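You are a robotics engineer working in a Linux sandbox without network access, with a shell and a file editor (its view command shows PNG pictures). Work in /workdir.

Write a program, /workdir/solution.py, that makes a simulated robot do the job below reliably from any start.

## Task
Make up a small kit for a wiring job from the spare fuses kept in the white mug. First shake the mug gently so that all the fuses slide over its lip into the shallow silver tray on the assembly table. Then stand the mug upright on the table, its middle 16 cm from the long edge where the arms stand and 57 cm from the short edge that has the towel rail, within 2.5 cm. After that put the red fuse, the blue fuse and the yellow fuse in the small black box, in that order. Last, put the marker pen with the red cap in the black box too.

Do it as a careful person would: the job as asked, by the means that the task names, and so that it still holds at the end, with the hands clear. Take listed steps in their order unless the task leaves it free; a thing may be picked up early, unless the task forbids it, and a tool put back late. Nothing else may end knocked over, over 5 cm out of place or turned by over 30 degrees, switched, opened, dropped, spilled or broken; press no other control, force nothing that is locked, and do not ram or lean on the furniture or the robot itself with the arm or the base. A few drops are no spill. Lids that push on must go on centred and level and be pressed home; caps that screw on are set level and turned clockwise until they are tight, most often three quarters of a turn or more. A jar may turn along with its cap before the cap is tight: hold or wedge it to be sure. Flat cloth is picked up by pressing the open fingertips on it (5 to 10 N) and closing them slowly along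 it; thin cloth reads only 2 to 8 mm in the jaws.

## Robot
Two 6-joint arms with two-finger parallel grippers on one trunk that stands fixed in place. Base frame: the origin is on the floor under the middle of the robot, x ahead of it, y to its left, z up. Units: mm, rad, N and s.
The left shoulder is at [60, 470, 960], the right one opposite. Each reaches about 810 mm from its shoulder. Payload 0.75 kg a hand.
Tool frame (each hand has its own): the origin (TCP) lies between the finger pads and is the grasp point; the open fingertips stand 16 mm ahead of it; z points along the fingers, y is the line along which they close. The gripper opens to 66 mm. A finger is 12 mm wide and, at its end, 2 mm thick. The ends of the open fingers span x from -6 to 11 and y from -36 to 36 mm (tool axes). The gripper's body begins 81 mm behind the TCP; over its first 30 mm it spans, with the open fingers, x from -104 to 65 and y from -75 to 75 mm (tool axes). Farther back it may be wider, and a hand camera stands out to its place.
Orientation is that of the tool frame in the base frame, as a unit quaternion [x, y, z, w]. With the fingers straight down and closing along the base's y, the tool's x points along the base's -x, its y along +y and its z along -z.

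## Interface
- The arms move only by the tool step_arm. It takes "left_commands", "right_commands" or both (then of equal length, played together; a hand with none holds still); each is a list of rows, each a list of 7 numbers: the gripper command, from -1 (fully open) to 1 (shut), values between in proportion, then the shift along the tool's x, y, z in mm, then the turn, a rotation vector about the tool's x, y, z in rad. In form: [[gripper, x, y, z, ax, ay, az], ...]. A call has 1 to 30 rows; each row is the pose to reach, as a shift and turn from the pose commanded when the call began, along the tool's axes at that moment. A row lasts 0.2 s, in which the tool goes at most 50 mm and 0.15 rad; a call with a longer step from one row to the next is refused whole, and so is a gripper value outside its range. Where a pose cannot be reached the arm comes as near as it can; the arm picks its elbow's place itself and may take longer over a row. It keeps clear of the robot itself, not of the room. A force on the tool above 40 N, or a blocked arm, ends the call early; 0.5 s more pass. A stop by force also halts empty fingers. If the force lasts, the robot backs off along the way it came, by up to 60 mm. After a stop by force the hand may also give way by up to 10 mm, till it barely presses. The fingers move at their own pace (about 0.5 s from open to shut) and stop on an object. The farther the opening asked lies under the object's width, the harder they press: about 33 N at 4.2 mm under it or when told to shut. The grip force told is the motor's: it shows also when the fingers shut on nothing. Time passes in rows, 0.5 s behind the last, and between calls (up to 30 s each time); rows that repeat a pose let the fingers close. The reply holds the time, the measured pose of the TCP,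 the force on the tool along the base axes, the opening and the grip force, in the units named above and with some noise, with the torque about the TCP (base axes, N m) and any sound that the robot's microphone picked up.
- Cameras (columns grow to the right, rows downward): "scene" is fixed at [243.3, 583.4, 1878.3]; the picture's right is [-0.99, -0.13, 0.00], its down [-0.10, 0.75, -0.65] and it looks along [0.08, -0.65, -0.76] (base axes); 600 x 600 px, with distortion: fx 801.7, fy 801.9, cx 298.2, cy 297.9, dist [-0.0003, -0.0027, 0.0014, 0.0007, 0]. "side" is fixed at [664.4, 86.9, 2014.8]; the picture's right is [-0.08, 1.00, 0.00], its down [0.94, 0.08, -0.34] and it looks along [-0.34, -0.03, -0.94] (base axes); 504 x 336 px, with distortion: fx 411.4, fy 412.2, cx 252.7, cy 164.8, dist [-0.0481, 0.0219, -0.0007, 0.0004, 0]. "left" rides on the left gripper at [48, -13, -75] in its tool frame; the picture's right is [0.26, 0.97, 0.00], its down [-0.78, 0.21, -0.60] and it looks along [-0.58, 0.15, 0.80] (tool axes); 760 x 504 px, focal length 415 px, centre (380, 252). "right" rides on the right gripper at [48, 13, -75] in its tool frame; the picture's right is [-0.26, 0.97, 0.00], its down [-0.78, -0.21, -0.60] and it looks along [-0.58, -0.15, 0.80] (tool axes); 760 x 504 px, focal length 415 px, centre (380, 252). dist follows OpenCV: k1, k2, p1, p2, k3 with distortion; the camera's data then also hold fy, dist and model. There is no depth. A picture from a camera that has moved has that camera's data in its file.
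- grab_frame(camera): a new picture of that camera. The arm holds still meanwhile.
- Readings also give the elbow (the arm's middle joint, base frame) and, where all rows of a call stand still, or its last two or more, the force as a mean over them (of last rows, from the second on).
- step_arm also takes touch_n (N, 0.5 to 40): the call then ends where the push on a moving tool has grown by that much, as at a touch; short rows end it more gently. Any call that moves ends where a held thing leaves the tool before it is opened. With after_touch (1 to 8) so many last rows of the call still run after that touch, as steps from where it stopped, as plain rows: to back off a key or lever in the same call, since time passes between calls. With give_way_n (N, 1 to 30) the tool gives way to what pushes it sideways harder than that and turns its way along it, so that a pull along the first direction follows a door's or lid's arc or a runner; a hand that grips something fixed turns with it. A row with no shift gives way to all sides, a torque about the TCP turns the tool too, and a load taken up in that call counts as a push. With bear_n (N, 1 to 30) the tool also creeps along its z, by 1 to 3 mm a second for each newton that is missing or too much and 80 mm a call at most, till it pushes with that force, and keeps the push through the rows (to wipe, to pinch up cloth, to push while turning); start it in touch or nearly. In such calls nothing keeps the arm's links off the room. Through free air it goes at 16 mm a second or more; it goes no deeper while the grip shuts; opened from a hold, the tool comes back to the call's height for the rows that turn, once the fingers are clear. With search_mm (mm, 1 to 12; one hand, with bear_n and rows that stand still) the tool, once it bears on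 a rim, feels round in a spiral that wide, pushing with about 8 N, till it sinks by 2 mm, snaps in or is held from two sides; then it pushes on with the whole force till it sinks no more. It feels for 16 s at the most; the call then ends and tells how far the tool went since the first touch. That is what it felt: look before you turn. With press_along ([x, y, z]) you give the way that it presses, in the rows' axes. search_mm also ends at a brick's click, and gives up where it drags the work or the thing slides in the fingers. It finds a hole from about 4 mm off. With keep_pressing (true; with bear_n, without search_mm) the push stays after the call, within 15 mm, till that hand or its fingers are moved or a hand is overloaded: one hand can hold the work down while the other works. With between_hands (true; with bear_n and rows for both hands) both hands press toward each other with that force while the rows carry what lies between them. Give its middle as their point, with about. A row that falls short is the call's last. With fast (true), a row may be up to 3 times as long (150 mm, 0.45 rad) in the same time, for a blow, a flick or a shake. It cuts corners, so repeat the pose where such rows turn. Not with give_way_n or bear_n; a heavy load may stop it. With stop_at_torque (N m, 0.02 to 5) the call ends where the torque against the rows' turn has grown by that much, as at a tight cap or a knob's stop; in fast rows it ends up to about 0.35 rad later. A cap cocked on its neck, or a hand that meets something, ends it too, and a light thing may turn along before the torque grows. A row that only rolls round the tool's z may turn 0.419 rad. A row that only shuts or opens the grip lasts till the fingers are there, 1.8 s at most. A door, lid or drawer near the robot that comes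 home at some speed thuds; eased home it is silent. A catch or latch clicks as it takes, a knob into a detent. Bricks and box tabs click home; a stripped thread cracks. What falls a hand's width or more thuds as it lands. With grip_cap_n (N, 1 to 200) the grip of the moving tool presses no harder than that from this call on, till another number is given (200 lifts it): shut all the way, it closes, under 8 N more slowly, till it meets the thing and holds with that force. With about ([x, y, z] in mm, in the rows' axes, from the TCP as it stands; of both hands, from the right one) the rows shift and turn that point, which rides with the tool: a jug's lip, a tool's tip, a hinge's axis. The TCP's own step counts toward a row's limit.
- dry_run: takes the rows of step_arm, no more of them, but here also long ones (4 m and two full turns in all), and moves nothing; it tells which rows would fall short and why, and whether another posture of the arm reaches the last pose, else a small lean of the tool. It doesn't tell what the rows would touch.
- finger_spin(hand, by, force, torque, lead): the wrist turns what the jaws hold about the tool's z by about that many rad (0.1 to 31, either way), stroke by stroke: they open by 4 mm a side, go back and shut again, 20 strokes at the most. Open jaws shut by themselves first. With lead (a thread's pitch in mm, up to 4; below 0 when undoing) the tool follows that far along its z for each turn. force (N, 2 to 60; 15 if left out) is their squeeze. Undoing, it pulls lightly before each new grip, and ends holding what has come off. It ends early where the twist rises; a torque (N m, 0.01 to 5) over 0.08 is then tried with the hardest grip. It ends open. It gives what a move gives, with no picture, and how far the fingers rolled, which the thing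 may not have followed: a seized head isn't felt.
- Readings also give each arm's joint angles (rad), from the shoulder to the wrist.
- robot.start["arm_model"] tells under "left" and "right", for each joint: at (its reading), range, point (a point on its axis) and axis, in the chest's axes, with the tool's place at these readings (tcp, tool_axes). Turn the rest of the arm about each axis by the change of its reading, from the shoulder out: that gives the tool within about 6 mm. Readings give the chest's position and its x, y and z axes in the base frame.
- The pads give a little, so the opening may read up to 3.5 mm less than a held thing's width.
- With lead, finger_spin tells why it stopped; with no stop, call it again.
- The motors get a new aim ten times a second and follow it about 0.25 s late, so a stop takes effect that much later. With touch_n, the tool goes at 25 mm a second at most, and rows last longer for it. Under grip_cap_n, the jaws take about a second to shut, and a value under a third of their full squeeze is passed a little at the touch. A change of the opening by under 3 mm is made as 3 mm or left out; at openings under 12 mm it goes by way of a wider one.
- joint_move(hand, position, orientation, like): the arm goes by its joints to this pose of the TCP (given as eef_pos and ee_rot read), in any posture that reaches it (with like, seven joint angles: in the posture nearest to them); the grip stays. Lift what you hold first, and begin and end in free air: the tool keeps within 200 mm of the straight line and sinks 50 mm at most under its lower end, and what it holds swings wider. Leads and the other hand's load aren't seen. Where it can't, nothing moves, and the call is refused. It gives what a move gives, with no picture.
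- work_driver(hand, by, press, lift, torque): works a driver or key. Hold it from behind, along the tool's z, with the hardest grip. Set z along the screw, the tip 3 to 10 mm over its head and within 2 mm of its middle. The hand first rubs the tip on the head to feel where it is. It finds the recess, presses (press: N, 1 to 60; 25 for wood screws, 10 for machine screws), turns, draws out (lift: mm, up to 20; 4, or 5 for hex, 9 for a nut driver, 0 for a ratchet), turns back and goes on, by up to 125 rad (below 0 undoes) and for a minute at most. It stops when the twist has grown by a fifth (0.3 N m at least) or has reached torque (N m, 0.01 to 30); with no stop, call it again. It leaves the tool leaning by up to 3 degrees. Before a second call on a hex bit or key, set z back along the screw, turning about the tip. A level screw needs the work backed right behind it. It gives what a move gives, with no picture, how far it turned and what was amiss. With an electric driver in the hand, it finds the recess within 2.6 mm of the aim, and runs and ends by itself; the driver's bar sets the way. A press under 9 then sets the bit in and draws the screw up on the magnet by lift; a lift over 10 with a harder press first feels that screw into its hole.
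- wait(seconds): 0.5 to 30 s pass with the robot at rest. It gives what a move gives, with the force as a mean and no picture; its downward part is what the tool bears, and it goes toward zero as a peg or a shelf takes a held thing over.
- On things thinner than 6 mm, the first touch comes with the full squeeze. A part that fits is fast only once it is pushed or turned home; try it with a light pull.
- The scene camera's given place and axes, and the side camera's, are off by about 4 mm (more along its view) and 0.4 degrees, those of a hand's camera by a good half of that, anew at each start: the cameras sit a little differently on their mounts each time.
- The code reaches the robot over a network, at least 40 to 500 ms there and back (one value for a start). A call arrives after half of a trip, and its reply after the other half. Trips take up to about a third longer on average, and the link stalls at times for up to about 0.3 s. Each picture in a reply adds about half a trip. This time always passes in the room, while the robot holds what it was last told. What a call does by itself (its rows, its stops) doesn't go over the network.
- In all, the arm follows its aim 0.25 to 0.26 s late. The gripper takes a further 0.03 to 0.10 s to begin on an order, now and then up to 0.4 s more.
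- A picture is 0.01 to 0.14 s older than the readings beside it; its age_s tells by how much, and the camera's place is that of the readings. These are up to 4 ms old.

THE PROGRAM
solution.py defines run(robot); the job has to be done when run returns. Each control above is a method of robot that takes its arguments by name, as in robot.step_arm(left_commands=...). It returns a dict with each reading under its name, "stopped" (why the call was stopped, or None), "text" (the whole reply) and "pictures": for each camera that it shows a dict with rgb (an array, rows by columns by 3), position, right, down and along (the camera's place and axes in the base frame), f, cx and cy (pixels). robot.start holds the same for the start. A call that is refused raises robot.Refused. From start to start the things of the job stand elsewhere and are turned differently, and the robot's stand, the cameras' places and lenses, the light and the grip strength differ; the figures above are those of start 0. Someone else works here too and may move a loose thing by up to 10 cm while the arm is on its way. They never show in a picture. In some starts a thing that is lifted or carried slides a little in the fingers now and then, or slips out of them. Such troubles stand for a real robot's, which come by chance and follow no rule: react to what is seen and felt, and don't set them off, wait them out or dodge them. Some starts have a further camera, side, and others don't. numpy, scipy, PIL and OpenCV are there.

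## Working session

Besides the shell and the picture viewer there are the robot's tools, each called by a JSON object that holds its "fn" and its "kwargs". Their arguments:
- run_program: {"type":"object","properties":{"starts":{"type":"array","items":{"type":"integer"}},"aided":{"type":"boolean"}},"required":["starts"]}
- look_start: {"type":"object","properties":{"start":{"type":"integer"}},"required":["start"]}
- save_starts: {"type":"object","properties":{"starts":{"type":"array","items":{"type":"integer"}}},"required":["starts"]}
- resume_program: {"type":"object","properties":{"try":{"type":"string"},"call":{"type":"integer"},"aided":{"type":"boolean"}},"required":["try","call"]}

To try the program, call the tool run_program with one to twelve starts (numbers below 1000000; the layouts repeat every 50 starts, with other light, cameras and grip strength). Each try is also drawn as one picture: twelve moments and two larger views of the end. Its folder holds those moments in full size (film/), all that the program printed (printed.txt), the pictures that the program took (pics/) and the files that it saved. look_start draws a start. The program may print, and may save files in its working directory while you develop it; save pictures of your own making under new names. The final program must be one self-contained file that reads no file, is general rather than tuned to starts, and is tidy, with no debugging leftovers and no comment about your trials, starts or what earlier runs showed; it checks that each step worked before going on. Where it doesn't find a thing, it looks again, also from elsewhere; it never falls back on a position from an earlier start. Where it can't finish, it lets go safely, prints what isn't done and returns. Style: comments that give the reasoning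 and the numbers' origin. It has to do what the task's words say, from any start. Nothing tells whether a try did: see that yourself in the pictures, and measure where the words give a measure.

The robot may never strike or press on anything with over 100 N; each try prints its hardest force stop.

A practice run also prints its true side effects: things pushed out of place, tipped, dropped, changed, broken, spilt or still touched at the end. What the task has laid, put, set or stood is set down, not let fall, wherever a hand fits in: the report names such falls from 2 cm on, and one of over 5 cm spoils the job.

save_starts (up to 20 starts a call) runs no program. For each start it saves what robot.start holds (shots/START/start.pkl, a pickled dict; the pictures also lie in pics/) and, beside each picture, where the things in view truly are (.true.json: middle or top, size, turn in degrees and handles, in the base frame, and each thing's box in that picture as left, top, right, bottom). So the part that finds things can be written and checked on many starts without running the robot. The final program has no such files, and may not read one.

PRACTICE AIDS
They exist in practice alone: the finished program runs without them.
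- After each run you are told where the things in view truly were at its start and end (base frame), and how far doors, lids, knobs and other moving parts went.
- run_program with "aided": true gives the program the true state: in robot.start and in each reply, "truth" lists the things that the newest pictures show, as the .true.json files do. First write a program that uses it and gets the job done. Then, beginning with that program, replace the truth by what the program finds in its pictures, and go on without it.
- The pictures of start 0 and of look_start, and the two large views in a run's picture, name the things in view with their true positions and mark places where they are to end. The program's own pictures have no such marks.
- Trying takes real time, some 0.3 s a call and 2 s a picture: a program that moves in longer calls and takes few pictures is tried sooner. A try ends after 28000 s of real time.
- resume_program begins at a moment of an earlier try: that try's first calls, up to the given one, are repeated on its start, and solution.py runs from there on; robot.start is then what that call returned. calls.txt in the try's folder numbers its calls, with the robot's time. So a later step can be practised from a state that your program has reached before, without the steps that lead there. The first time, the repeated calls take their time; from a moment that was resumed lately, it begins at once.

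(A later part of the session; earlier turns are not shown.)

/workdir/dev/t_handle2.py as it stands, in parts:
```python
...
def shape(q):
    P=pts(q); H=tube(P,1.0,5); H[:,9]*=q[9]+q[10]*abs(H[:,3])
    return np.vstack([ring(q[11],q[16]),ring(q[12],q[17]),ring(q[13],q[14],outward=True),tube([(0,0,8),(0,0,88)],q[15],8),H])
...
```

```bash
cd /workdir; cat > dev/lg.sh <<'E'
#!/bin/bash
# lg.sh run from to [all]
awk -v a=${2:-0} -v b=${3:-99999} '$1+0>=a && $1+0<=b' /workdir/runs/$1/log.txt | { [ -n "$4" ] && cat || grep -v -E '^ *[0-9.]+ +\.[0-9]+ (l|r|PIC)|viewpoint =|locate |settled|survey '; } | sed -E 's/ +/ /g; s/\[ /[/g' | cut -c1-${W:-200}
E
chmod +x dev/lg.sh; dev/lg.sh 014_start2 0 330
```

```text
 0.0 get_bearings 
 0.0 #1 search mug [431.1 124.9 920. ] h 231 tilt [0. 0.] q 0.71 seen 0.92 ERR [0.1 -5.1 0.5] yaw 51.3 ttilt 0 0.9s
 0.0 #2 search tray [387.3 15.9 920. ] h -1 tilt [0. 0.] q 0.75 seen 0.83 ERR [4.3 -5.1 0. ] yaw -0.4 ttilt 0 0.4s
 0.0 #3 search box [392.4 -333.8 920. ] h 92 tilt [0. 0.] q 0.77 seen 0.87 ERR [5.4 -2.8 0.5] yaw -0.4 ttilt 0 0.5s
 0.0 #4 search pen [331.8 -149.7 929. ] h 277 tilt [0. 0.] q 0.77 seen 1.00 ERR [4.8 -5.7 0. ] yaw 0.4 ttilt 0 0.8s
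 7.1 #5 search corner [264.7 725.6 919.4] h 0 tilt [-3.7 -0.1] q 0.77 seen 0.87 ERR [-5.3 25.6 -0.6] yaw 0.2 ttilt 0 0.3s
 11.2 #6 refine corner [262. 737.8 920.4] h 9 tilt [-2.2 -0.1] q 0.52 seen 0.54 ERR [-8. 37.8 0.4] yaw 9.0 ttilt 0 0.3s
 11.2 get_bearings = False 
 11.2 get_bearings 
 15.9 #7 search mug [431.3 125. 920. ] h 183 tilt [0. 0.] q 0.70 seen 0.92 ERR [0.3 -5. 0.5] yaw 2.8 ttilt 0 1.5s
 15.9 #8 search tray [387.5 16. 920. ] h -1 tilt [0. 0.] q 0.73 seen 0.83 ERR [4.5 -5. 0. ] yaw -0.5 ttilt 0 0.8s
 15.9 #9 search box [392.1 -333.5 920. ] h 93 tilt [0. 0.] q 0.77 seen 0.87 ERR [5.1 -2.5 0.5] yaw 0.6 ttilt 0 0.8s
 15.9 #10 search pen [331.9 -148.5 929. ] h 277 tilt [0. 0.] q 0.78 seen 1.00 ERR [4.9 -4.5 0. ] yaw -0.1 ttilt 0 1.3s
 24.9 #11 search corner [266.2 710.3 916.8] h 1 tilt [-0.8 0.4] q 0.77 seen 0.88 ERR [-3.8 10.3 -3.2] yaw 0.5 ttilt 0 0.3s
 29.1 #12 refine corner [273.5 701.1 913.3] h -1 tilt [-1.4 0.6] q 0.79 seen 0.28 ERR [3.5 1.1 -6.7] yaw -1.1 ttilt 0 0.4s
 29.1 get_bearings = True 
 29.1 pour 
 29.1 mug_shift 
 33.9 #13 search mug [431.4 125.1 920. ] h 184 tilt [0. 0.] q 0.70 seen 0.92 ERR [0.4 -4.9 0.5] yaw 3.7 ttilt 0 1.4s
 33.9 #14 search tray [387.3 15.7 920. ] h -1 tilt [0. 0.] q 0.73 seen 0.83 ERR [4.3 -5.3 0. ] yaw 0.2 ttilt 0 0.8s
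 40.1 #15 search mug [435.5 134.4 919.6] h 179 tilt [1. 0.8] q 0.74 seen 0.91 ERR [4.5 4.4 0.1] yaw -1.3 ttilt 0 1.0s
 40.1 mug_shift = [10.1 3.2 0. ] 
 40.1 take_mug [10.1 3.2 0. ]
 40.1 handle = Plan(0.0 at [362.5 137.7 976.6] h -91 p 30 open 28) 
 40.1 steer left mug Plan(0.0 at [362.5 137.7 976.6] h -91 p 30 open 28) 80 40
 47.3 #16 refine mug [423.5 126.5 916.7] h 185 tilt [-0.5 2.8] q 0.86 seen 0.57 ERR [-7.5 -3.5 -2.8] yaw 4.6 ttilt 0 1.1s
 52.0 #17 refine mug [425.6 123.2 920.3] h 184 tilt [-0.7 2.3] q 0.85 seen 0.38 ERR [-5.4 -6.8 0.8] yaw 3.6 ttilt 0 0.9s
 55.4 steer = [352.7 120.4 977.3] [] 
 64.5 press = -1.8 | off [-0.3 0.2 -4. ]
 70.4 check_grip left _
 70.4 #18 refine mug [422.7 122. 974.7] h -176 tilt [0.7 15.6] q 0.80 seen 0.17 ERR [-2. -4.3 13.2] yaw -6.4 ttilt 17 0.8s
 70.4 LOAD mug [400.2 121. 1008.6] tilt 15.6 true(last pic) {'centre': [406.0, 123.0, 1009.0], 'tilt': 17, 'yaw': -170.0}
 70.4 LOAD mug [400.2 121. 1008.6] tilt 15.6 true(last pic) {'centre': [406.0, 123.0, 1009.0], 'tilt': 17, 'yaw': -170.0}
 75.7 #19 search tray [392.9 15.2 919.7] h 175 tilt [0.8 1.8] q 0.89 seen 0.83 ERR [9.9 -5.8 -0.3] yaw -4.0 ttilt 0 0.7s
 75.7 pour = [] 0.8 
 75.7 swing_mug [464.6 125.7 0.1 0. 0. ] 12
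 79.6 LOAD mug [404. 120.8 1014.8] tilt 1.5 true(last pic) {'centre': [407.0, 122.0, 1012.0], 'tilt': 17, 'yaw': -170.0}
 79.6 swing_mug [343.8 10.6 0.2 0. 1.5] 12
 84.6 LOAD mug [290.4 -1.5 1019.5] tilt 84.2 true(last pic) {'centre': [407.0, 122.0, 1012.0], 'tilt': 17, 'yaw': -170.0}
 84.6 #20 search tray [391.4 12.4 916.1] h 175 tilt [1.4 1.2] q 0.87 seen 0.53 ERR [8.4 -8.6 -3.9] yaw -3.6 ttilt 0 0.5s
 84.6 swing_mug [387.6 6.7 0.2 0. 1.7] 4
 93.3 LOAD mug [354.7 -0.7 1019.3] tilt 97.8 true(last pic) {'centre': [295.0, -4.0, 1020.0], 'tilt': 86, 'yaw': -121.0}
 93.3 #21 search tray [388.2 18.6 915.8] h 174 tilt [-0.8 0. ] q 0.86 seen 0.41 ERR [5.2 -2.4 -4.2] yaw -4.7 ttilt 0 0.5s
 93.3 swing_mug [343.8 10.6 0.2 0. 1.9] 4
 98.5 LOAD mug [310.2 3.5 1017.2] tilt 106.4 true(last pic) {'centre': [359.0, -3.0, 1021.0], 'tilt': 99, 'yaw': -5.0}
 98.5 #22 search tray [387.7 15.9 915.9] h 175 tilt [0.1 0.2] q 0.86 seen 0.51 ERR [4.7 -5.1 -4.1] yaw -4.5 ttilt 0 0.5s
 98.5 swing_mug [387.6 6.7 0.2 0. 2. ] 4
 105.8 LOAD mug [369.4 1.6 1028.1] tilt 113.8 true(last pic) {'centre': [315.0, 1.0, 1019.0], 'tilt': 108, 'yaw': 1.0}
 105.8 #23 search tray [392.2 13.2 916.8] h -5 tilt [1. 1.5] q 0.88 seen 0.51 ERR [9.2 -7.8 -3.2] yaw -3.8 ttilt 0 0.3s
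 105.8 swing_mug [343.8 10.6 0.2 0. 2.1] 4
 110.7 LOAD mug [334.6 7.1 1023.4] tilt 122.1 true(last pic) {'centre': [374.0, 0.0, 1031.0], 'tilt': 115, 'yaw': 8.0}
 110.7 #24 search tray [387.3 13.2 911.2] h 175 tilt [1.4 -0.2] q 0.89 seen 0.49 ERR [4.3 -7.8 -8.8] yaw -4.4 ttilt 0 0.6s
 110.7 swing_mug [387.6 6.7 0.2 0. 2.3] 4
 117.7 LOAD mug [390.5 6.8 1029.2] tilt 129.5 true(last pic) {'centre': [340.0, 5.0, 1026.0], 'tilt': 124, 'yaw': 8.0}
 117.7 swing_mug [387.6 6.7 0.2 0. 1.5] 12
 120.8 LOAD mug [335. -4.5 1013.8] tilt 84.2 true(last pic) {'centre': [340.0, 5.0, 1026.0], 'tilt': 124, 'yaw': 8.0}
 120.8 swing_mug [472.4 128.3 0.1 0. 0. ] 12
 125.8 LOAD mug [414.8 129. 1015.5] tilt 1.6 true(last pic) {'centre': [340.0, 5.0, 1026.0], 'tilt': 124, 'yaw': 8.0}
 127.7 #25 search tray [383.8 14.9 914.5] h 175 tilt [1.5 -0.6] q 0.93 seen 0.68 ERR [0.8 -6.1 -5.5] yaw -4.3 ttilt 0 0.7s
 127.7 fuses_in _ tray
 127.7 #26 find_fuse red fuse [400.6 33.7 916.1] h 224 tilt [-29.9 45.4] q 0.87 seen 1.00 ERR [9.4 -0.9 -17.7] yaw -5.2 ttilt 16 1.3s
 127.7 #27 find_fuse blue fuse [362.3 25.3 922.7] h 294 tilt [1.4 1.4] q 0.90 seen 1.00 ERR [2.8 -4.2 -5.4] yaw -4.7 ttilt 180 1.3s
 127.7 #28 find_fuse yellow fuse [392. -9.7 921.7] h 53 tilt [2.8 -0.2] q 0.92 seen 1.00 ERR [1.2 -6.1 -6.1] yaw -3.3 ttilt 0 1.3s
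 127.7 fuses_in = red fuse blue fuse yellow fuse 
 127.7 TRUE fuses [([395.0, 30.0, 933.0], -41.0, 16), ([365.0, 32.0, 928.0], -61.0, 180), ([386.0, 0.0, 928.0], -124.0, 0)]
 127.7 pour = True 
 127.7 stand_mug 
 127.7 swing_mug [472.4 128.3 0.1 0. 0. ] 12
 135.1 LOAD mug [413. 123.9 1020.4] tilt 0.9 true(last pic) {'centre': [422.0, 133.0, 1013.0], 'tilt': 6, 'yaw': -169.0}
 135.1 check_grip left _
 135.1 #29 refine mug [431.6 125.3 973.7] h -177 tilt [-0.9 0.2] q 0.83 seen 0.17 ERR [-7.1 -6. 1.2] yaw -7.1 ttilt 5 0.6s
 135.1 LOAD mug [412.6 124.2 1021. ] tilt 0.9 true(last pic) {'centre': [420.0, 128.0, 1020.0], 'tilt': 5, 'yaw': -170.0}
 155.0 press = 15.6 | off [2.6 -3.9 15.7]
 163.4 stand_mug = False 
 163.4 stand_mug 
 163.4 mug_shift 
 171.9 #30 search mug [444.3 125.6 920. ] h 201 tilt [0. 0.] q 0.75 seen 0.92 ERR [-0.7 -5.6 0.5] yaw 2.0 ttilt 0 1.0s
 171.9 #31 search tray [388.6 15.3 920. ] h -1 tilt [0. 0.] q 0.73 seen 0.83 ERR [5.6 -5.7 0. ] yaw 0.3 ttilt 0 0.5s
 180.2 #32 search mug [448.1 134.2 919.8] h 202 tilt [1.4 0.5] q 0.76 seen 0.92 ERR [3.2 3. 0.3] yaw 3.1 ttilt 0 1.0s
 180.2 mug_shift = [-3.4 3.6 0. ] 
 180.2 stand_mug = True 
 180.2 box_up red fuse
 187.6 #33 search box [383.9 -333.4 918.8] h 88 tilt [-0.2 -0.9] q 0.95 seen 0.80 ERR [-3.1 -2.4 -0.7] yaw -4.1 ttilt 0 0.4s
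 187.6 fuses_in _ box
 187.6 find_fuse red fuse None
 187.6 find_fuse blue fuse None
 187.6 find_fuse yellow fuse None
 187.6 fuses_in = 
 187.6 TRUE fuses [([395.0, 30.0, 933.0], -41.0, 16), ([365.0, 32.0, 928.0], -61.0, 180), ([386.0, 0.0, 928.0], -124.0, 0)]
 187.6 fetch_fuse red fuse
 191.9 #34 search tray [386.2 16.7 916. ] h -5 tilt [0.9 -0.1] q 0.90 seen 0.69 ERR [3.2 -4.3 -4. ] yaw -4.3 ttilt 0 0.3s
 191.9 fuses_in _ tray
 191.9 #35 find_fuse red fuse [399.4 36.1 921.1] h 238 tilt [-33.1 53. ] q 0.86 seen 1.00 ERR [8.3 2.2 -14.3] yaw 9.4 ttilt 16 0.8s
 191.9 #36 find_fuse blue fuse [363.8 27.6 924.5] h 295 tilt [0.8 2.3] q 0.88 seen 1.00 ERR [4.2 -1.9 -3.7] yaw -4.0 ttilt 180 0.7s
 191.9 #37 find_fuse yellow fuse [393.9 -7.2 922.5] h 52 tilt [4.9 2. ] q 0.93 seen 1.00 ERR [3.2 -3.6 -5. ] yaw -3.8 ttilt 0 0.7s
 191.9 fuses_in = red fuse blue fuse yellow fuse 
 191.9 TRUE fuses [([395.0, 30.0, 933.0], -41.0, 16), ([365.0, 32.0, 928.0], -61.0, 180), ([386.0, 0.0, 928.0], -124.0, 0)]
 191.9 grasp = Plan(18.7 at [402.1 27.8 926.3] h -72 p 60 open 24) 
 191.9 grasp = Plan(1.2 at [358.3 25. 937.8] h 25 p 70 open 45) 
 191.9 grasp = Plan(18.0 at [403.7 26.9 925.1] h -65 p 50 open 24) 
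 191.9 grasp = Plan(5.3 at [389.6 -2.6 934.4] h 66 p 80 open 40) 
 191.9 grasp = Plan(18.7 at [402.1 27.8 926.3] h -72 p 60 open 24) 
 191.9 fingertip = Plan(4.5 at [394.5 35.2 941.8] h 11 p 50 open 0) 
 191.9 grasp = Plan(47.4 at [387.4 44.7 926.7] h -230 p 48 open 16) 
 191.9 grasp = Plan(51.0 at [355.2 25.9 935.4] h 11 p 30 open 37) 
 191.9 grasp = Plan(18.0 at [403.7 26.9 925.1] h -65 p 50 open 24) 
 191.9 grasp = Plan(44.0 at [381.9 2.1 930.9] h -218 p 50 open 37) 
 191.9 grasp = Plan(18.7 at [402.1 27.8 926.3] h -72 p 60 open 24) 
 191.9 fingertip = Plan(87.1 at [393.2 40.8 940.7] h -37 p 40 open 0) 
 191.9 draw_out right red fuse Plan(4.5 at [394.5 35.2 941.8] h 11 p 50 open 0) [-16.9 -24.8 0. ]
 191.9 steer right red fuse Plan(4.5 at [394.5 35.2 941.8] h 11 p 50 open 0) 70 30
 208.0 #38 refine red fuse [399.4 36.1 921.1] h 238 tilt [-33.1 53. ] q 0.40 seen 0.00 ERR [8.3 2.2 -14.3] yaw 9.4 ttilt 16 0.8s
 208.0 PRINT Setback: the red fuse isn't where it was
 208.0 recover 
 214.6 box_up red fuse
 220.1 #39 search box [383.7 -333.3 918.4] h 88 tilt [-0.2 -0.5] q 0.94 seen 0.82 ERR [-3.3 -2.3 -1.1] yaw -4.2 ttilt 0 0.4s
 220.1 fuses_in _ box
 220.1 find_fuse red fuse None
 220.1 find_fuse blue fuse None
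 220.1 find_fuse yellow fuse None
 220.1 fuses_in = 
 220.1 TRUE fuses [([395.0, 30.0, 933.0], -41.0, 16), ([365.0, 32.0, 928.0], -61.0, 180), ([386.0, 0.0, 928.0], -124.0, 0)]
 220.1 fetch_fuse red fuse
 224.3 #40 search tray [383.9 17.9 916.8] h 175 tilt [0.1 -0.3] q 0.92 seen 0.66 ERR [0.9 -3.1 -3.2] yaw -4.1 ttilt 0 0.4s
 224.3 fuses_in _ tray
 224.3 #41 find_fuse red fuse [398.4 33.3 922.7] h 220 tilt [-35.7 42.7] q 0.86 seen 1.00 ERR [7.2 -1.3 -10.3] yaw -9.1 ttilt 16 0.8s
 224.3 #42 find_fuse blue fuse [362.3 27.7 925.6] h 295 tilt [3.2 2.5] q 0.91 seen 1.00 ERR [2.7 -1.7 -2.5] yaw -4.3 ttilt 180 0.7s
 224.3 #43 find_fuse yellow fuse [392.5 -6.8 922.6] h 52 tilt [6.1 1.7] q 0.94 seen 1.00 ERR [1.8 -3.2 -4.9] yaw -3.6 ttilt 0 0.7s
 224.3 fuses_in = red fuse blue fuse yellow fuse 
 224.3 TRUE fuses [([395.0, 30.0, 933.0], -41.0, 16), ([365.0, 32.0, 928.0], -61.0, 180), ([386.0, 0.0, 928.0], -124.0, 0)]
 224.3 grasp = Plan(2.7 at [403.7 29.7 933. ] h 33 p 60 open 48) 
 224.3 grasp = Plan(1.5 at [354.8 24.3 938.8] h 25 p 60 open 45) 
 224.3 grasp = Plan(2.1 at [403.6 29.9 933. ] h 40 p 60 open 48) 
 224.3 grasp = Plan(6.8 at [388.2 -2.2 934.1] h 67 p 80 open 40) 
 224.3 grasp = Plan(2.7 at [403.7 29.7 933. ] h 33 p 60 open 48) 
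 224.3 fingertip = Plan(2.8 at [393.5 32.4 943.4] h 11 p 50 open 0) 
 224.3 grasp = Plan(45.2 at [385.6 42.4 926.8] h -230 p 39 open 16) 
 224.3 grasp = Plan(68.1 at [346.3 24.7 932.6] h -169 p 40 open 45) 
 224.3 grasp = Plan(1.8 at [401.4 28. 932.7] h 40 p 70 open 48) 
 224.3 grasp = Plan(58.0 at [385. -2.3 932.5] h -31 p 30 open 37) 
 224.3 grasp = Plan(2.5 at [401.3 28.1 932.7] h 33 p 70 open 48) 
 224.3 fingertip = Plan(123.2 at [392.2 38. 942.3] h -37 p 40 open 0) 
 224.3 take right red fuse Plan(2.7 at [403.7 29.7 933. ] h 33 p 60 open 48)
 224.3 steer right red fuse Plan(2.7 at [403.7 29.7 933. ] h 33 p 60 open 48) 70 30
 235.5 #44 refine red fuse [403.3 37.7 917.9] h 217 tilt [-23.3 49.6] q 0.88 seen 1.00 ERR [11.4 2.7 -16.2] yaw -11.9 ttilt 16 0.3s
 243.1 #45 refine red fuse [406.4 41.5 917.6] h 216 tilt [-17.1 42.7] q 0.92 seen 1.00 ERR [14.5 7.5 -16.5] yaw -8.7 ttilt 17 0.3s
 249.9 steer = [411.5 37.5 927.9] [] 
 258.4 press = 16.6 | off [-1. 1. 17.]
 258.4 PRINT Setback: a finger landed beside the red fuse on something else
 258.4 recover 
 265.4 box_up red fuse
 270.7 #46 search box [382.6 -335.8 918.3] h 88 tilt [0.5 -1.5] q 0.93 seen 0.77 ERR [-4.4 -4.8 -1.2] yaw -4.2 ttilt 0 0.3s
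 270.7 fuses_in _ box
 270.7 find_fuse red fuse None
 270.7 find_fuse blue fuse None
 270.7 find_fuse yellow fuse None
 270.7 fuses_in = 
 270.7 TRUE fuses [([397.0, 31.0, 933.0], -45.0, 17), ([366.0, 33.0, 928.0], -61.0, 180), ([387.0, 1.0, 928.0], -124.0, 0)]
 270.7 fetch_fuse red fuse
 274.8 #47 search tray [388.6 19.5 916.6] h -6 tilt [0.3 0.4] q 0.88 seen 0.78 ERR [4.6 -3.5 -3.4] yaw -4.8 ttilt 0 0.3s
 274.8 fuses_in _ tray
 274.8 #48 find_fuse red fuse [402.3 36.1 924. ] h 231 tilt [-24.4 57.3] q 0.86 seen 1.00 ERR [8.6 0.8 -11.5] yaw 6.3 ttilt 17 0.7s
 274.8 #49 find_fuse blue fuse [366.2 30.4 924.7] h 295 tilt [2.3 2.5] q 0.89 seen 1.00 ERR [5.6 -0. -3.5] yaw -3.6 ttilt 180 0.6s
 274.8 #50 find_fuse yellow fuse [395.8 -4.7 923.7] h 52 tilt [4.9 -0.5] q 0.93 seen 1.00 ERR [4.1 -2. -4.1] yaw -4.3 ttilt 0 0.6s
 274.8 fuses_in = red fuse blue fuse yellow fuse 
 274.8 TRUE fuses [([397.0, 31.0, 933.0], -45.0, 17), ([366.0, 33.0, 928.0], -61.0, 180), ([387.0, 1.0, 928.0], -124.0, 0)]
 274.8 grasp = Plan(7.6 at [402.4 35.9 932.1] h -254 p 50 open 24) 
 274.8 grasp = Plan(1.8 at [355.3 25.2 935.5] h -155 p 70 open 45) 
 274.8 grasp = Plan(7.2 at [404.8 27.7 929.2] h -74 p 60 open 24) 
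 274.8 grasp = Plan(6.2 at [391.6 -0. 935.5] h 66 p 80 open 40) 
 274.8 grasp = Plan(7.0 at [406.3 26.8 928. ] h -67 p 50 open 24) 
 274.8 fingertip = Plan(1.7 at [401.3 34.5 945.4] h 56 p 60 open 0) 
 274.8 grasp = Plan(34.5 at [390.5 45.6 929.2] h -231 p 45 open 16) 
 274.8 grasp = Plan(49.4 at [365.1 40.9 937.6] h -51 p 50 open 40) 
 274.8 grasp = Plan(6.6 at [403.8 31.2 928. ] h -74 p 50 open 24) 
 274.8 grasp = Plan(49.1 at [383.9 4.7 932. ] h -218 p 50 open 37) 
 274.8 grasp = Plan(7.7 at [408.3 22.2 928. ] h -67 p 50 open 24) 
 274.8 fingertip = Plan(74.7 at [396.1 40.8 943.6] h -37 p 40 open 0) 
 274.8 take right red fuse Plan(7.6 at [402.4 35.9 932.1] h -254 p 50 open 24)
 274.8 steer right red fuse Plan(7.6 at [402.4 35.9 932.1] h -254 p 50 open 24) 70 30
 286.3 #51 refine red fuse [385.5 65.1 904. ] h 227 tilt [-47.3 48.5] q 0.92 seen 0.95 ERR [-7.2 29.9 -29.3] yaw 2.0 ttilt 17 0.3s
 286.3 PRINT Setback: the red fuse isn't where it was
 286.3 recover 
 292.9 box_up red fuse
 298.4 #52 search box [385.9 -334.3 918.5] h 88 tilt [-0.1 -0.6] q 0.95 seen 0.77 ERR [-1.1 -3.3 -1. ] yaw -4.4 ttilt 0 0.4s
 298.4 fuses_in _ box
 298.4 find_fuse red fuse None
 298.4 find_fuse blue fuse None
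 298.4 find_fuse yellow fuse None
 298.4 fuses_in = 
 298.4 TRUE fuses [([397.0, 31.0, 933.0], -45.0, 17), ([366.0, 33.0, 928.0], -61.0, 180), ([387.0, 1.0, 928.0], -124.0, 0)]
 298.4 fetch_fuse red fuse
 302.5 #53 search tray [389.3 16. 913.9] h 175 tilt [2.2 0.5] q 0.90 seen 0.73 ERR [5.3 -7. -6.1] yaw -4.0 ttilt 0 0.5s
 302.5 fuses_in _ tray
 302.5 #54 find_fuse red fuse [402.6 32.3 921.5] h 233 tilt [-26.5 57.5] q 0.86 seen 1.00 ERR [8.9 -3. -14. ] yaw 7.9 ttilt 17 1.1s
 302.5 #55 find_fuse blue fuse [366.4 26. 922.2] h 295 tilt [1.2 0.7] q 0.90 seen 1.00 ERR [5.8 -4.4 -5.8] yaw -3.9 ttilt 180 1.1s
 302.5 #56 find_fuse yellow fuse [396.4 -9. 921.9] h 52 tilt [2.8 -1. ] q 0.93 seen 1.00 ERR [4.6 -6.3 -6. ] yaw -3.8 ttilt 0 1.1s
 302.5 fuses_in = red fuse blue fuse yellow fuse 
 302.5 TRUE fuses [([397.0, 31.0, 933.0], -45.0, 17), ([366.0, 33.0, 928.0], -61.0, 180), ([387.0, 1.0, 928.0], -124.0, 0)]
 302.5 grasp = Plan(15.4 at [402.2 34. 930. ] h -259 p 60 open 24) 
 302.5 grasp = Plan(1.9 at [360.9 23.5 935.9] h 25 p 70 open 45) 
 302.5 grasp = Plan(14.9 at [404.7 27.6 925.6] h -65 p 50 open 24) 
 302.5 grasp = Plan(6.4 at [392.2 -4.4 934.3] h 59 p 80 open 40) 
 302.5 grasp = Plan(15.7 at [403.3 28.6 926.8] h -79 p 60 open 24) 
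 302.5 fingertip = Plan(1.7 at [401.9 30.4 942.9] h 71 p 60 open 0) 
 302.5 grasp = Plan(51.8 at [390.6 41.5 926.8] h -230 p 46 open 16) 
 302.5 grasp = Plan(58.1 at [369. 33. 935.8] h -58 p 50 open 40) 
 302.5 grasp = Plan(14.9 at [403.2 29.1 930. ] h -259 p 60 open 24) 
 302.5 grasp = Plan(59.4 at [388.8 -4.5 932.7] h -31 p 30 open 37) 
 302.5 grasp = Plan(15.8 at [407.2 17.8 925.6] h -72 p 50 open 24) 
 302.5 fingertip = Plan(93.6 at [396.4 36.9 941.2] h -37 p 40 open 0) 
 302.5 draw_out right red fuse Plan(1.7 at [401.9 30.4 942.9] h 71 p 60 open 0) [-18.9 -23.3 0. ]
 302.5 steer right red fuse Plan(1.7 at [401.9 30.4 942.9] h 71 p 60 open 0) 70 30
 315.7 #57 refine red fuse [400.6 45.4 923.1] h 231 tilt [-28.2 49.8] q 0.89 seen 0.53 ERR [7.4 10.2 -11.8] yaw 6.0 ttilt 17 0.5s
 326.1 #58 refine red fuse [395.9 43.2 921.2] h 235 tilt [-26. 51.7] q 0.91 seen 0.99 ERR [2.7 8.2 -14.2] yaw 9.7 ttilt 17 0.4s
 329.3 steer = [395.4 41.4 942.6] [] 
```

View /workdir/runs/014_start2/film.png

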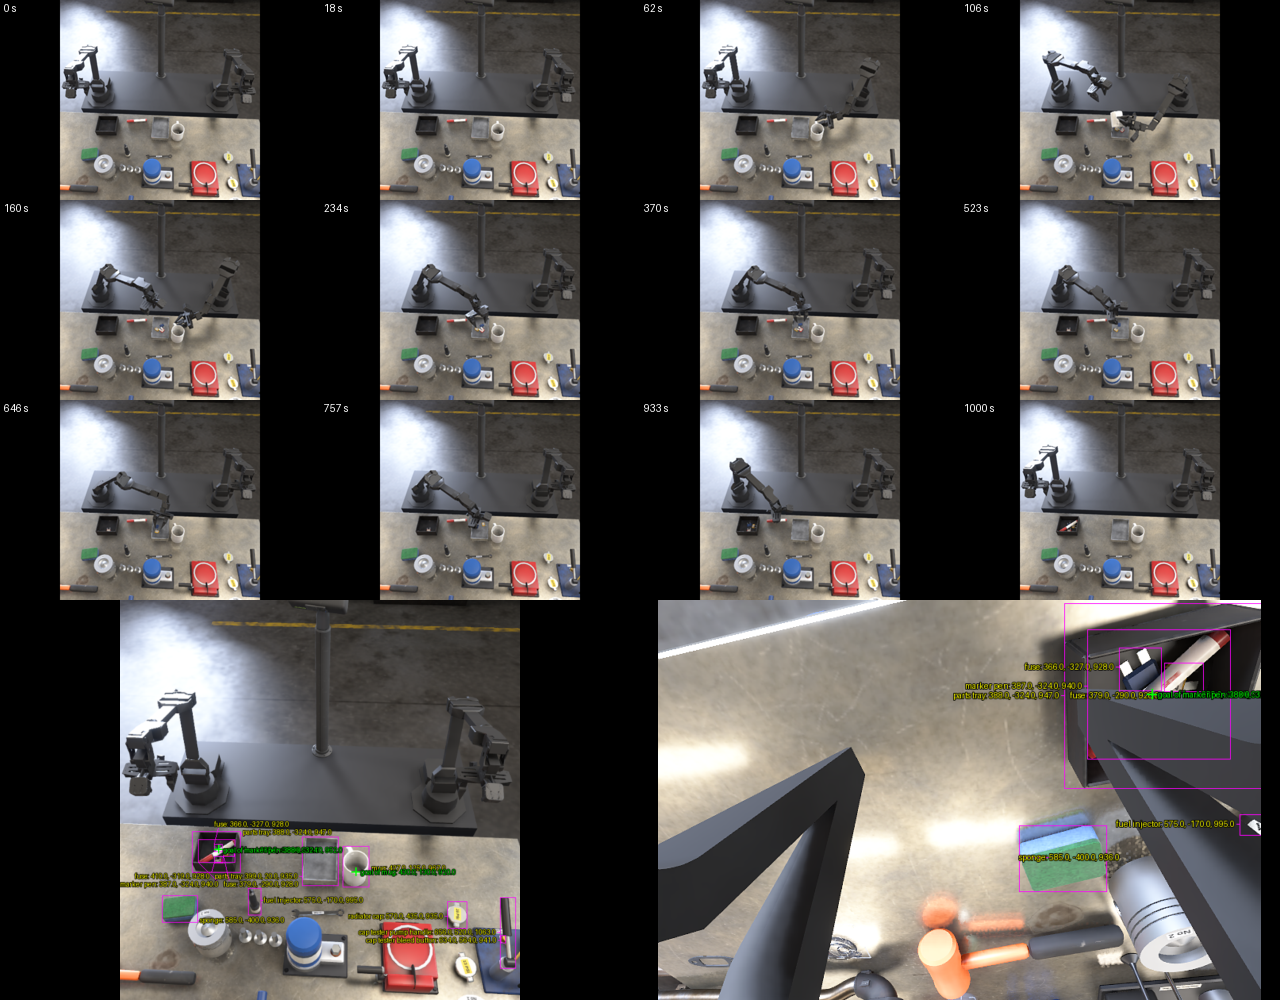

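```bash
cd /workdir; cat > dev/fm.py <<'E'
import sys,cv2,numpy as np
# fm.py cols scale run n n n ... [run n ...]   (n:z = zoom x2 round the fit)
cols,sc=int(sys.argv[1]),float(sys.argv[2]); ims=[]
for a in sys.argv[3:]:
    if 'start' in a: run=a; continue
    im=cv2.imread(f'/workdir/runs/{run}/f{int(a.split(":")[0]):03d}.jpg')
    if ':' in a:
        g=(im[...,1]>200)&(im[...,0]<90)&(im[...,2]<90); g[:30]=0; ys,xs=np.nonzero(g); c=np.clip([int(np.median(xs)),int(np.median(ys))],[190,126],[im.shape[1]-190,im.shape[0]-126]) if len(xs) else (380,252)
        top=im[:28,:400].copy(); im=cv2.resize(im[c[1]-126:c[1]+126,c[0]-190:c[0]+190],None,fx=2,fy=2,interpolation=cv2.INTER_CUBIC); im[:28,:400]=top
    ims.append(cv2.resize(im,None,fx=sc*min(1,504/im.shape[0]),fy=sc*min(1,504/im.shape[0]),interpolation=cv2.INTER_AREA))
H=max(i.shape[0] for i in ims);W=max(i.shape[1] for i in ims)
M=np.zeros((H*((len(ims)+cols-1)//cols),W*cols,3),np.uint8)
for k,i in enumerate(ims): M[k//cols*H:k//cols*H+i.shape[0],k%cols*W:k%cols*W+i.shape[1]]=i
cv2.imwrite('/workdir/v/a.png',M)
E
python dev/fm.py 3 0.62 014_start2 5 6 11 15 17 18 35:z 38 45:z; dev/lg.sh 014_start2 330 1001 | grep -v -E 'grasp =|fingertip =|None|fuses_in|search (box|tray)|find_fuse' | W=170 cut -c1-170
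```

```text
 337.6 press = 14.8 | off [1.9 3.3 14.7]
 344.4 box_up = False 
 344.4 box_up red fuse
 350.1 TRUE fuses [([391.0, 19.0, 933.0], -26.0, 19), ([358.0, 20.0, 928.0], -74.0, 180), ([387.0, -5.0, 928.0], -121.0, 0)]
 350.1 fetch_fuse red fuse
 354.6 TRUE fuses [([391.0, 19.0, 933.0], -26.0, 19), ([358.0, 20.0, 928.0], -74.0, 180), ([387.0, -5.0, 928.0], -121.0, 0)]
 354.6 take right blue fuse Plan(0.4 at [350.4 14.9 936.6] h -167 p 70 open 45)
 354.6 steer right blue fuse Plan(0.4 at [350.4 14.9 936.6] h -167 p 70 open 45) 70 30
 366.9 #64 refine blue fuse [353. 21.3 927.2] h 282 tilt [1.7 -0.5] q 0.99 seen 1.00 ERR [0.9 2.5 -0.7] yaw -3.9 ttilt 180 0.5s
 370.5 #65 refine blue fuse [353. 20.4 927.7] h 281 tilt [1.7 -1.1] q 0.99 seen 1.00 ERR [0.9 1.6 -0.2] yaw -4.8 ttilt 180 0.3s
 370.5 steer = [346. 19. 939.3] [] 
 378.4 press = 2.5 | off [-0.6 0. 2.4]
 384.8 box_up = False 
 384.8 box_up red fuse
 384.8 put right tray
 384.8 drop = Plan(18.6 at [354.8 10.4 946.5] h 86 p 75 open 36) 
 384.8 steer right tray Plan(18.6 at [354.8 10.4 946.5] h 86 p 75 open 36) 66.0 40.0
 389.2 MOVED tray [384.0, 23.0, 935.0] 179.0 -> [387.0, 19.0, 935.0] -180.0 0
 389.2 #66 refine tray [386.7 8.1 916.7] h 177 tilt [0.8 0.7] q 0.91 seen 0.25 ERR [-0.3 -10.9 -3.3] yaw -2.8 ttilt 0 0.2s
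 392.7 #67 refine tray [388.6 14.6 917.3] h 177 tilt [1. 1.] q 0.96 seen 0.29 ERR [1.6 -4.4 -2.7] yaw -3.3 ttilt 0 0.3s
 398.8 steer = [353.8 6.3 947.5] [] 
 410.2 press = 5.6 | off [-0.5 2. 5.6]
 415.9 box_up = False 
 415.9 box_up red fuse
 421.2 TRUE fuses [([402.0, 21.0, 932.0], -29.0, 15), ([354.0, 3.0, 928.0], -178.0, 180), ([390.0, -8.0, 928.0], -120.0, 0)]
 421.2 fetch_fuse red fuse
 425.6 TRUE fuses [([402.0, 21.0, 932.0], -29.0, 15), ([354.0, 3.0, 928.0], -178.0, 180), ([390.0, -8.0, 928.0], -120.0, 0)]
 425.6 take right red fuse Plan(1.2 at [409. 21.7 936.7] h 56 p 60 open 45)
 425.6 steer right red fuse Plan(1.2 at [409. 21.7 936.7] h 56 p 60 open 45) 70 30
 436.8 #73 refine red fuse [405.2 28.5 927.7] h 146 tilt [-20.9 15.3] q 0.81 seen 1.00 ERR [0.2 3. -1.7] yaw -4.7 ttilt 15 0.5s
 447.6 #74 refine red fuse [401.1 20.8 928.8] h 146 tilt [-21.5 15.6] q 0.83 seen 1.00 ERR [-3.9 -4.6 -0.5] yaw -5.2 ttilt 15 0.4s
 450.6 steer = [399.3 18.2 941.3] [] 
 461.0 press = 3.9 | off [-0.2 2.3 4.5]
 467.7 box_up = False 
 467.7 box_up red fuse
 467.7 put right box
 467.7 drop = Plan(4.1 at [400.6 -330. 945.1] h 8 p 60 open 36) 
 467.7 steer right box Plan(4.1 at [400.6 -330. 945.1] h 8 p 60 open 36) 91.0 65.0
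 474.7 #75 refine box [386.3 -329.8 917.3] h 87 tilt [1.9 0.8] q 0.94 seen 0.37 ERR [-0.7 1.2 -2.2] yaw -4.5 ttilt 0 0.2s
 482.7 #76 refine box [386.1 -330.1 917.4] h 88 tilt [2.1 1. ] q 0.95 seen 0.27 ERR [-0.9 0.9 -2.1] yaw -4.2 ttilt 0 0.2s
 482.7 steer = [403.7 -326.2 944.2] [] 
 496.3 press = 2.1 | off [1.3 1. 2.1]
 502.3 box_up = False 
 502.3 box_up red fuse
 506.8 MOVED box [387.0, -331.0, 947.0] 92.0 -> [387.0, -327.0, 947.0] 92.0 0
 506.8 TRUE fuses [([408.0, -323.0, 928.0], -80.0, 0), ([354.0, 4.0, 928.0], -178.0, 180), ([390.0, -7.0, 928.0], -120.0, 0)]
 506.8 box_up = True 
 506.8 box_up blue fuse
 510.7 TRUE fuses [([408.0, -323.0, 928.0], -80.0, 0), ([354.0, 4.0, 928.0], -178.0, 180), ([390.0, -7.0, 928.0], -120.0, 0)]
 510.7 fetch_fuse blue fuse
 516.2 TRUE fuses [([408.0, -323.0, 928.0], -80.0, 0), ([354.0, 4.0, 928.0], -178.0, 180), ([390.0, -7.0, 928.0], -120.0, 0)]
 516.2 take right blue fuse Plan(0.5 at [355.7 8.2 938.5] h 87 p 70 open 45)
 516.2 steer right blue fuse Plan(0.5 at [355.7 8.2 938.5] h 87 p 70 open 45) 70 30
 524.8 #84 refine blue fuse [353.5 10.6 926.9] h 177 tilt [-8.1 0.7] q 0.89 seen 0.97 ERR [-0.8 0.6 -0.2] yaw -4.6 ttilt 180 0.5s
 535.5 #85 refine blue fuse [354. 9.9 926.8] h 177 tilt [-8.8 0.6] q 0.87 seen 1.00 ERR [-0.3 -0. -0.3] yaw -5.4 ttilt 180 0.5s
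 538.2 steer = [353.9 8.8 940. ] [] 
 544.7 press = 10.8 | off [3.1 -1.8 10.7]
 549.3 PRINT Setback: the fingers missed the blue fuse
 549.3 recover 
 556.5 box_up blue fuse
 562.1 TRUE fuses [([408.0, -323.0, 928.0], -80.0, 0), ([363.0, -8.0, 928.0], 164.0, 180), ([396.0, -5.0, 928.0], -106.0, 0)]
 562.1 fetch_fuse blue fuse
 567.3 TRUE fuses [([408.0, -323.0, 928.0], -80.0, 0), ([363.0, -8.0, 928.0], 164.0, 180), ([396.0, -5.0, 928.0], -106.0, 0)]
 567.3 take right blue fuse Plan(1.8 at [368.3 -5.1 934.2] h 71 p 80 open 45)
 567.3 steer right blue fuse Plan(1.8 at [368.3 -5.1 934.2] h 71 p 80 open 45) 70 30
 578.0 #91 refine blue fuse [363.9 -2.4 926.8] h 160 tilt [-3.5 3.9] q 0.93 seen 1.00 ERR [-1.1 -0. -0.8] yaw -3.7 ttilt 180 0.4s
 589.0 #92 refine blue fuse [363.8 -3.4 927.7] h 160 tilt [-3.2 4.5] q 0.91 seen 1.00 ERR [-1.2 -1. 0.2] yaw -4.2 ttilt 180 0.5s
 596.1 steer = [364.2 -2.4 939.9] [] 
 604.8 press = 10.5 | off [2.1 1.4 10.7]
 609.6 PRINT Setback: the right arm was stopped: stopped in row 3 (right hand): the held thing left the tool; the commanded pose is now the measured one
 609.6 recover 
 613.1 box_up blue fuse
 618.8 TRUE fuses [([408.0, -323.0, 928.0], -80.0, 0), ([368.0, -8.0, 928.0], 164.0, 180), ([402.0, -1.0, 928.0], -106.0, 0)]
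 618.8 fetch_fuse blue fuse
 624.3 TRUE fuses [([408.0, -323.0, 928.0], -80.0, 0), ([368.0, -8.0, 928.0], 164.0, 180), ([402.0, -1.0, 928.0], -106.0, 0)]
 624.3 take right yellow fuse Plan(4.2 at [394. -6.7 930.3] h -199 p 50 open 37)
 624.3 steer right yellow fuse Plan(4.2 at [394. -6.7 930.3] h -199 p 50 open 37) 70 30
 641.3 #98 refine yellow fuse [410.1 -1.2 926.8] h 71 tilt [3.3 2.5] q 0.97 seen 1.00 ERR [2.4 1.7 -0.8] yaw -3.0 ttilt 0 0.4s
 652.9 #99 refine yellow fuse [409.2 -1.4 926.9] h 71 tilt [3.3 2.5] q 0.98 seen 1.00 ERR [1.5 1.5 -0.7] yaw -2.9 ttilt 0 0.4s
 657.6 steer = [394.8 3.5 936.3] [] 
 664.5 press = 2.7 | off [0.1 0. 2.9]
 670.8 box_up = False 
 670.8 box_up blue fuse
 670.8 put right tray
 670.8 drop = Plan(25.2 at [353.9 18.5 944.7] h -259 p 60 open 36) 
 670.8 steer right tray Plan(25.2 at [353.9 18.5 944.7] h -259 p 60 open 36) 66.0 40.0
 677.3 #100 refine tray [385.9 12.4 914.7] h -6 tilt [2.2 1.1] q 0.93 seen 0.30 ERR [-2.1 -4.6 -5.3] yaw -5.6 ttilt 0 0.3s
 685.7 #101 refine tray [386. 11.8 915.5] h -6 tilt [2.5 1. ] q 0.90 seen 0.25 ERR [-2. -5.2 -4.5] yaw -5.6 ttilt 0 0.4s
 691.8 steer = [352.8 19.5 947. ] [] 
 702.0 press = 6.5 | off [-0.6 3.8 6.5]
 707.2 box_up = False 
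 707.2 box_up blue fuse
 712.5 TRUE fuses [([408.0, -323.0, 928.0], -80.0, 0), ([366.0, -9.0, 928.0], 166.0, 180), ([348.0, 44.0, 928.0], -168.0, 0)]
 712.5 fetch_fuse blue fuse
 717.9 TRUE fuses [([408.0, -323.0, 928.0], -80.0, 0), ([366.0, -9.0, 928.0], 166.0, 180), ([348.0, 44.0, 928.0], -168.0, 0)]
 717.9 take right blue fuse Plan(1.3 at [368.2 -0.7 936.5] h 71 p 80 open 45)
 717.9 steer right blue fuse Plan(1.3 at [368.2 -0.7 936.5] h 71 p 80 open 45) 70 30
 729.2 #107 refine blue fuse [366.7 -3.1 926.2] h 161 tilt [-5. 1.9] q 0.95 seen 0.98 ERR [-1.3 0.2 -1.3] yaw -4.9 ttilt 180 0.3s
 739.1 #108 refine blue fuse [367.2 -4. 926.9] h 161 tilt [-5.2 2.2] q 0.91 seen 0.99 ERR [-0.7 -0.6 -0.5] yaw -4.5 ttilt 180 0.4s
 748.1 steer = [367.6 -3. 939. ] [] 
 765.1 press = 4.5 | off [0.5 -0.1 4.5]
 772.4 box_up = False 
 772.4 box_up blue fuse
 772.4 put right box
 772.4 drop = Plan(1.5 at [372.3 -325.6 942.3] h 23 p 90 open 36) 
 772.4 steer right box Plan(1.5 at [372.3 -325.6 942.3] h 23 p 90 open 36) 91.0 65.0
 779.0 MOVED tray [388.0, 17.0, 935.0] 180.0 -> [395.0, 18.0, 935.0] -180.0 0
 779.0 #109 refine box [384.7 -329.4 915. ] h 88 tilt [-0.1 -1.6] q 0.93 seen 0.43 ERR [-2.3 -2.4 -4.5] yaw -3.7 ttilt 0 0.3s
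 782.2 #110 refine box [385.1 -329.5 915.9] h 88 tilt [-0.2 -1.7] q 0.95 seen 0.40 ERR [-1.9 -2.5 -3.6] yaw -3.8 ttilt 0 0.3s
 782.2 steer = [371.8 -325.8 940.3] [] 
 797.5 press = 3.2 | off [0.7 0. 3.2]
 803.7 box_up = False 
 803.7 box_up blue fuse
 807.4 TRUE fuses [([407.0, -323.0, 928.0], -80.0, 0), ([364.0, -331.0, 928.0], 118.0, 180), ([353.0, 45.0, 928.0], -168.0, 0)]
 807.4 box_up = True 
 807.4 box_up yellow fuse
 807.4 TRUE fuses [([407.0, -323.0, 928.0], -80.0, 0), ([364.0, -331.0, 928.0], 118.0, 180), ([353.0, 45.0, 928.0], -168.0, 0)]
 807.4 fetch_fuse yellow fuse
 815.4 TRUE fuses [([407.0, -323.0, 928.0], -80.0, 0), ([364.0, -331.0, 928.0], 118.0, 180), ([353.0, 45.0, 928.0], -168.0, 0)]
 815.4 take right yellow fuse Plan(0.7 at [358.5 36.7 939. ] h -262 p 60 open 45)
 815.4 steer right yellow fuse Plan(0.7 at [358.5 36.7 939. ] h -262 p 60 open 45) 70 30
 822.5 #119 refine yellow fuse [353.9 39.4 927.2] h 8 tilt [0.1 1.9] q 0.87 seen 1.00 ERR [0. 0.4 -0.8] yaw -3.5 ttilt 0 0.5s
 832.5 #120 refine yellow fuse [354.2 39.4 927.9] h 8 tilt [0.2 2. ] q 0.87 seen 1.00 ERR [0.4 0.4 -0. ] yaw -3.7 ttilt 0 0.4s
 842.3 steer = [354.7 36.2 942. ] [] 
 850.5 press = 3.7 | off [2.1 -2.3 3.2]
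 857.1 box_up = False 
 857.1 box_up yellow fuse
 857.1 put right box
 857.1 drop = Plan(3.9 at [376.3 -296.9 948.9] h 83 p 90 open 36) 
 857.1 steer right box Plan(3.9 at [376.3 -296.9 948.9] h 83 p 90 open 36) 91.0 65.0
 863.5 MOVED tray [395.0, 18.0, 935.0] -180.0 -> [399.0, 20.0, 935.0] 180.0 0
 863.5 #121 refine box [384.4 -325.5 918.1] h 87 tilt [0.2 0. ] q 0.97 seen 0.29 ERR [-1.6 1.5 -1.4] yaw -5.1 ttilt 0 0.2s
 871.5 #122 refine box [384.2 -328.2 917.7] h 86 tilt [-0.1 -0. ] q 0.93 seen 0.30 ERR [-1.8 -1.2 -1.8] yaw -5.6 ttilt 0 0.2s
 878.2 steer = [376.8 -295.5 947.8] [] 
 890.5 press = 1.9 | off [2. 2. 1.9]
 896.4 box_up = False 
 896.4 box_up yellow fuse
 901.3 TRUE fuses [([409.0, -320.0, 928.0], -80.0, 0), ([366.0, -327.0, 928.0], 118.0, 180), ([379.0, -290.0, 928.0], 177.0, 0)]
 901.3 box_up = True 
 901.3 box_up pen
 901.3 TRUE fuses [([409.0, -320.0, 928.0], -80.0, 0), ([366.0, -327.0, 928.0], 118.0, 180), ([379.0, -290.0, 928.0], 177.0, 0)]
 911.1 #131 search pen [328.6 -147.4 929.1] h 274 tilt [1.8 -0.1] q 0.96 seen 1.00 ERR [1.6 -3.4 0.1] yaw -3.1 ttilt 0 0.4s
 911.1 take right pen Plan(0.0 at [328.4 -144.2 937.1] h -266 p 90 open 34)
 911.1 steer right pen Plan(0.0 at [328.4 -144.2 937.1] h -266 p 90 open 34) 70 30
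 917.0 #132 refine pen [328.3 -144.8 928.1] h 273 tilt [1.7 -1.3] q 0.94 seen 0.61 ERR [1.3 -0.8 -0.9] yaw -4.3 ttilt 0 0.2s
 923.0 #133 refine pen [328.8 -145.1 928.7] h 273 tilt [1.2 -1.3] q 0.92 seen 0.62 ERR [1.8 -1.1 -0.3] yaw -4.2 ttilt 0 0.3s
 927.1 steer = [328.7 -141.9 936.7] [] 
 934.6 press = 2.3 | off [1.6 3.2 2.2]
 940.6 box_up = False 
 940.6 box_up pen
 940.6 put right box
 940.6 drop = Plan(6.0 at [383.7 -323. 953.2] h -230 p 79 open 24) 
 940.6 steer right box Plan(6.0 at [383.7 -323. 953.2] h -230 p 79 open 24) 91.0 65.0
 943.8 check_grip right _
 943.8 #134 refine pen [388.6 -324.2 1033.6] h -50 tilt [9.7 9.4] q 0.88 seen 0.64 ERR [2.6 1.8 -1.4] yaw -3.5 ttilt 14 0.3s
 943.8 LOAD pen [388.6 -324.2 1033.6] tilt 13.5 true(last pic) {'centre': [386.0, -326.0, 1035.0], 'tilt': 14, 'yaw': -46.0}
 943.8 #135 refine box [390.5 -324.5 917.2] h 87 tilt [0.6 1.2] q 0.93 seen 0.33 ERR [2.5 -0.5 -2.3] yaw -5.3 ttilt 0 0.3s
 949.0 check_grip right _
 949.0 #136 refine pen [389.8 -323.1 1006.3] h -51 tilt [10.3 8.1] q 0.84 seen 0.64 ERR [2.8 1.9 -2.7] yaw -3.3 ttilt 13 0.2s
 949.0 LOAD pen [389.8 -323.1 1006.3] tilt 13.1 true(last pic) {'centre': [387.0, -325.0, 1009.0], 'tilt': 13, 'yaw': -48.0}
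 949.0 #137 refine box [391. -322.8 917. ] h 86 tilt [0.6 1.6] q 0.92 seen 0.29 ERR [3. 1.2 -2.5] yaw -6.0 ttilt 0 0.2s
 953.0 steer = [387.6 -321.3 953.8] [] 
 966.1 press = 0.3 | off [0.6 0.6 0.3]
 971.9 box_up = False 
 971.9 box_up pen
 978.2 TRUE fuses [([410.0, -319.0, 928.0], -79.0, 0), ([366.0, -327.0, 928.0], 118.0, 180), ([379.0, -290.0, 928.0], 177.0, 0)]
 983.0 #142 search pen [386. -326.5 944.7] h 308 tilt [1.5 -0.9] q 0.95 seen 1.00 ERR [-1. -2.5 4.7] yaw -4.2 ttilt 18 0.4s
 983.0 box_up = True 
 983.0 stand_mug 
 983.0 mug_shift 
 986.4 #143 search mug [444.8 125.5 920. ] h 196 tilt [0. 0.] q 0.73 seen 0.92 ERR [-0.2 -5.7 0.5] yaw -2.8 ttilt 0 0.9s
 991.9 #145 search mug [448.3 134.3 919.3] h 202 tilt [1.3 0.4] q 0.77 seen 0.91 ERR [3.4 3.1 -0.2] yaw 3.1 ttilt 0 0.9s
 991.9 mug_shift = [-3.9 3.5 0. ] 
 991.9 stand_mug = True 
 991.9 clear_away 
 991.9 recover 
1000.3 clear_away = True 
1000.3 PRINT All done.
1000.3 PRINT RESULT mug axis [15. 1.2] cpu 155
```

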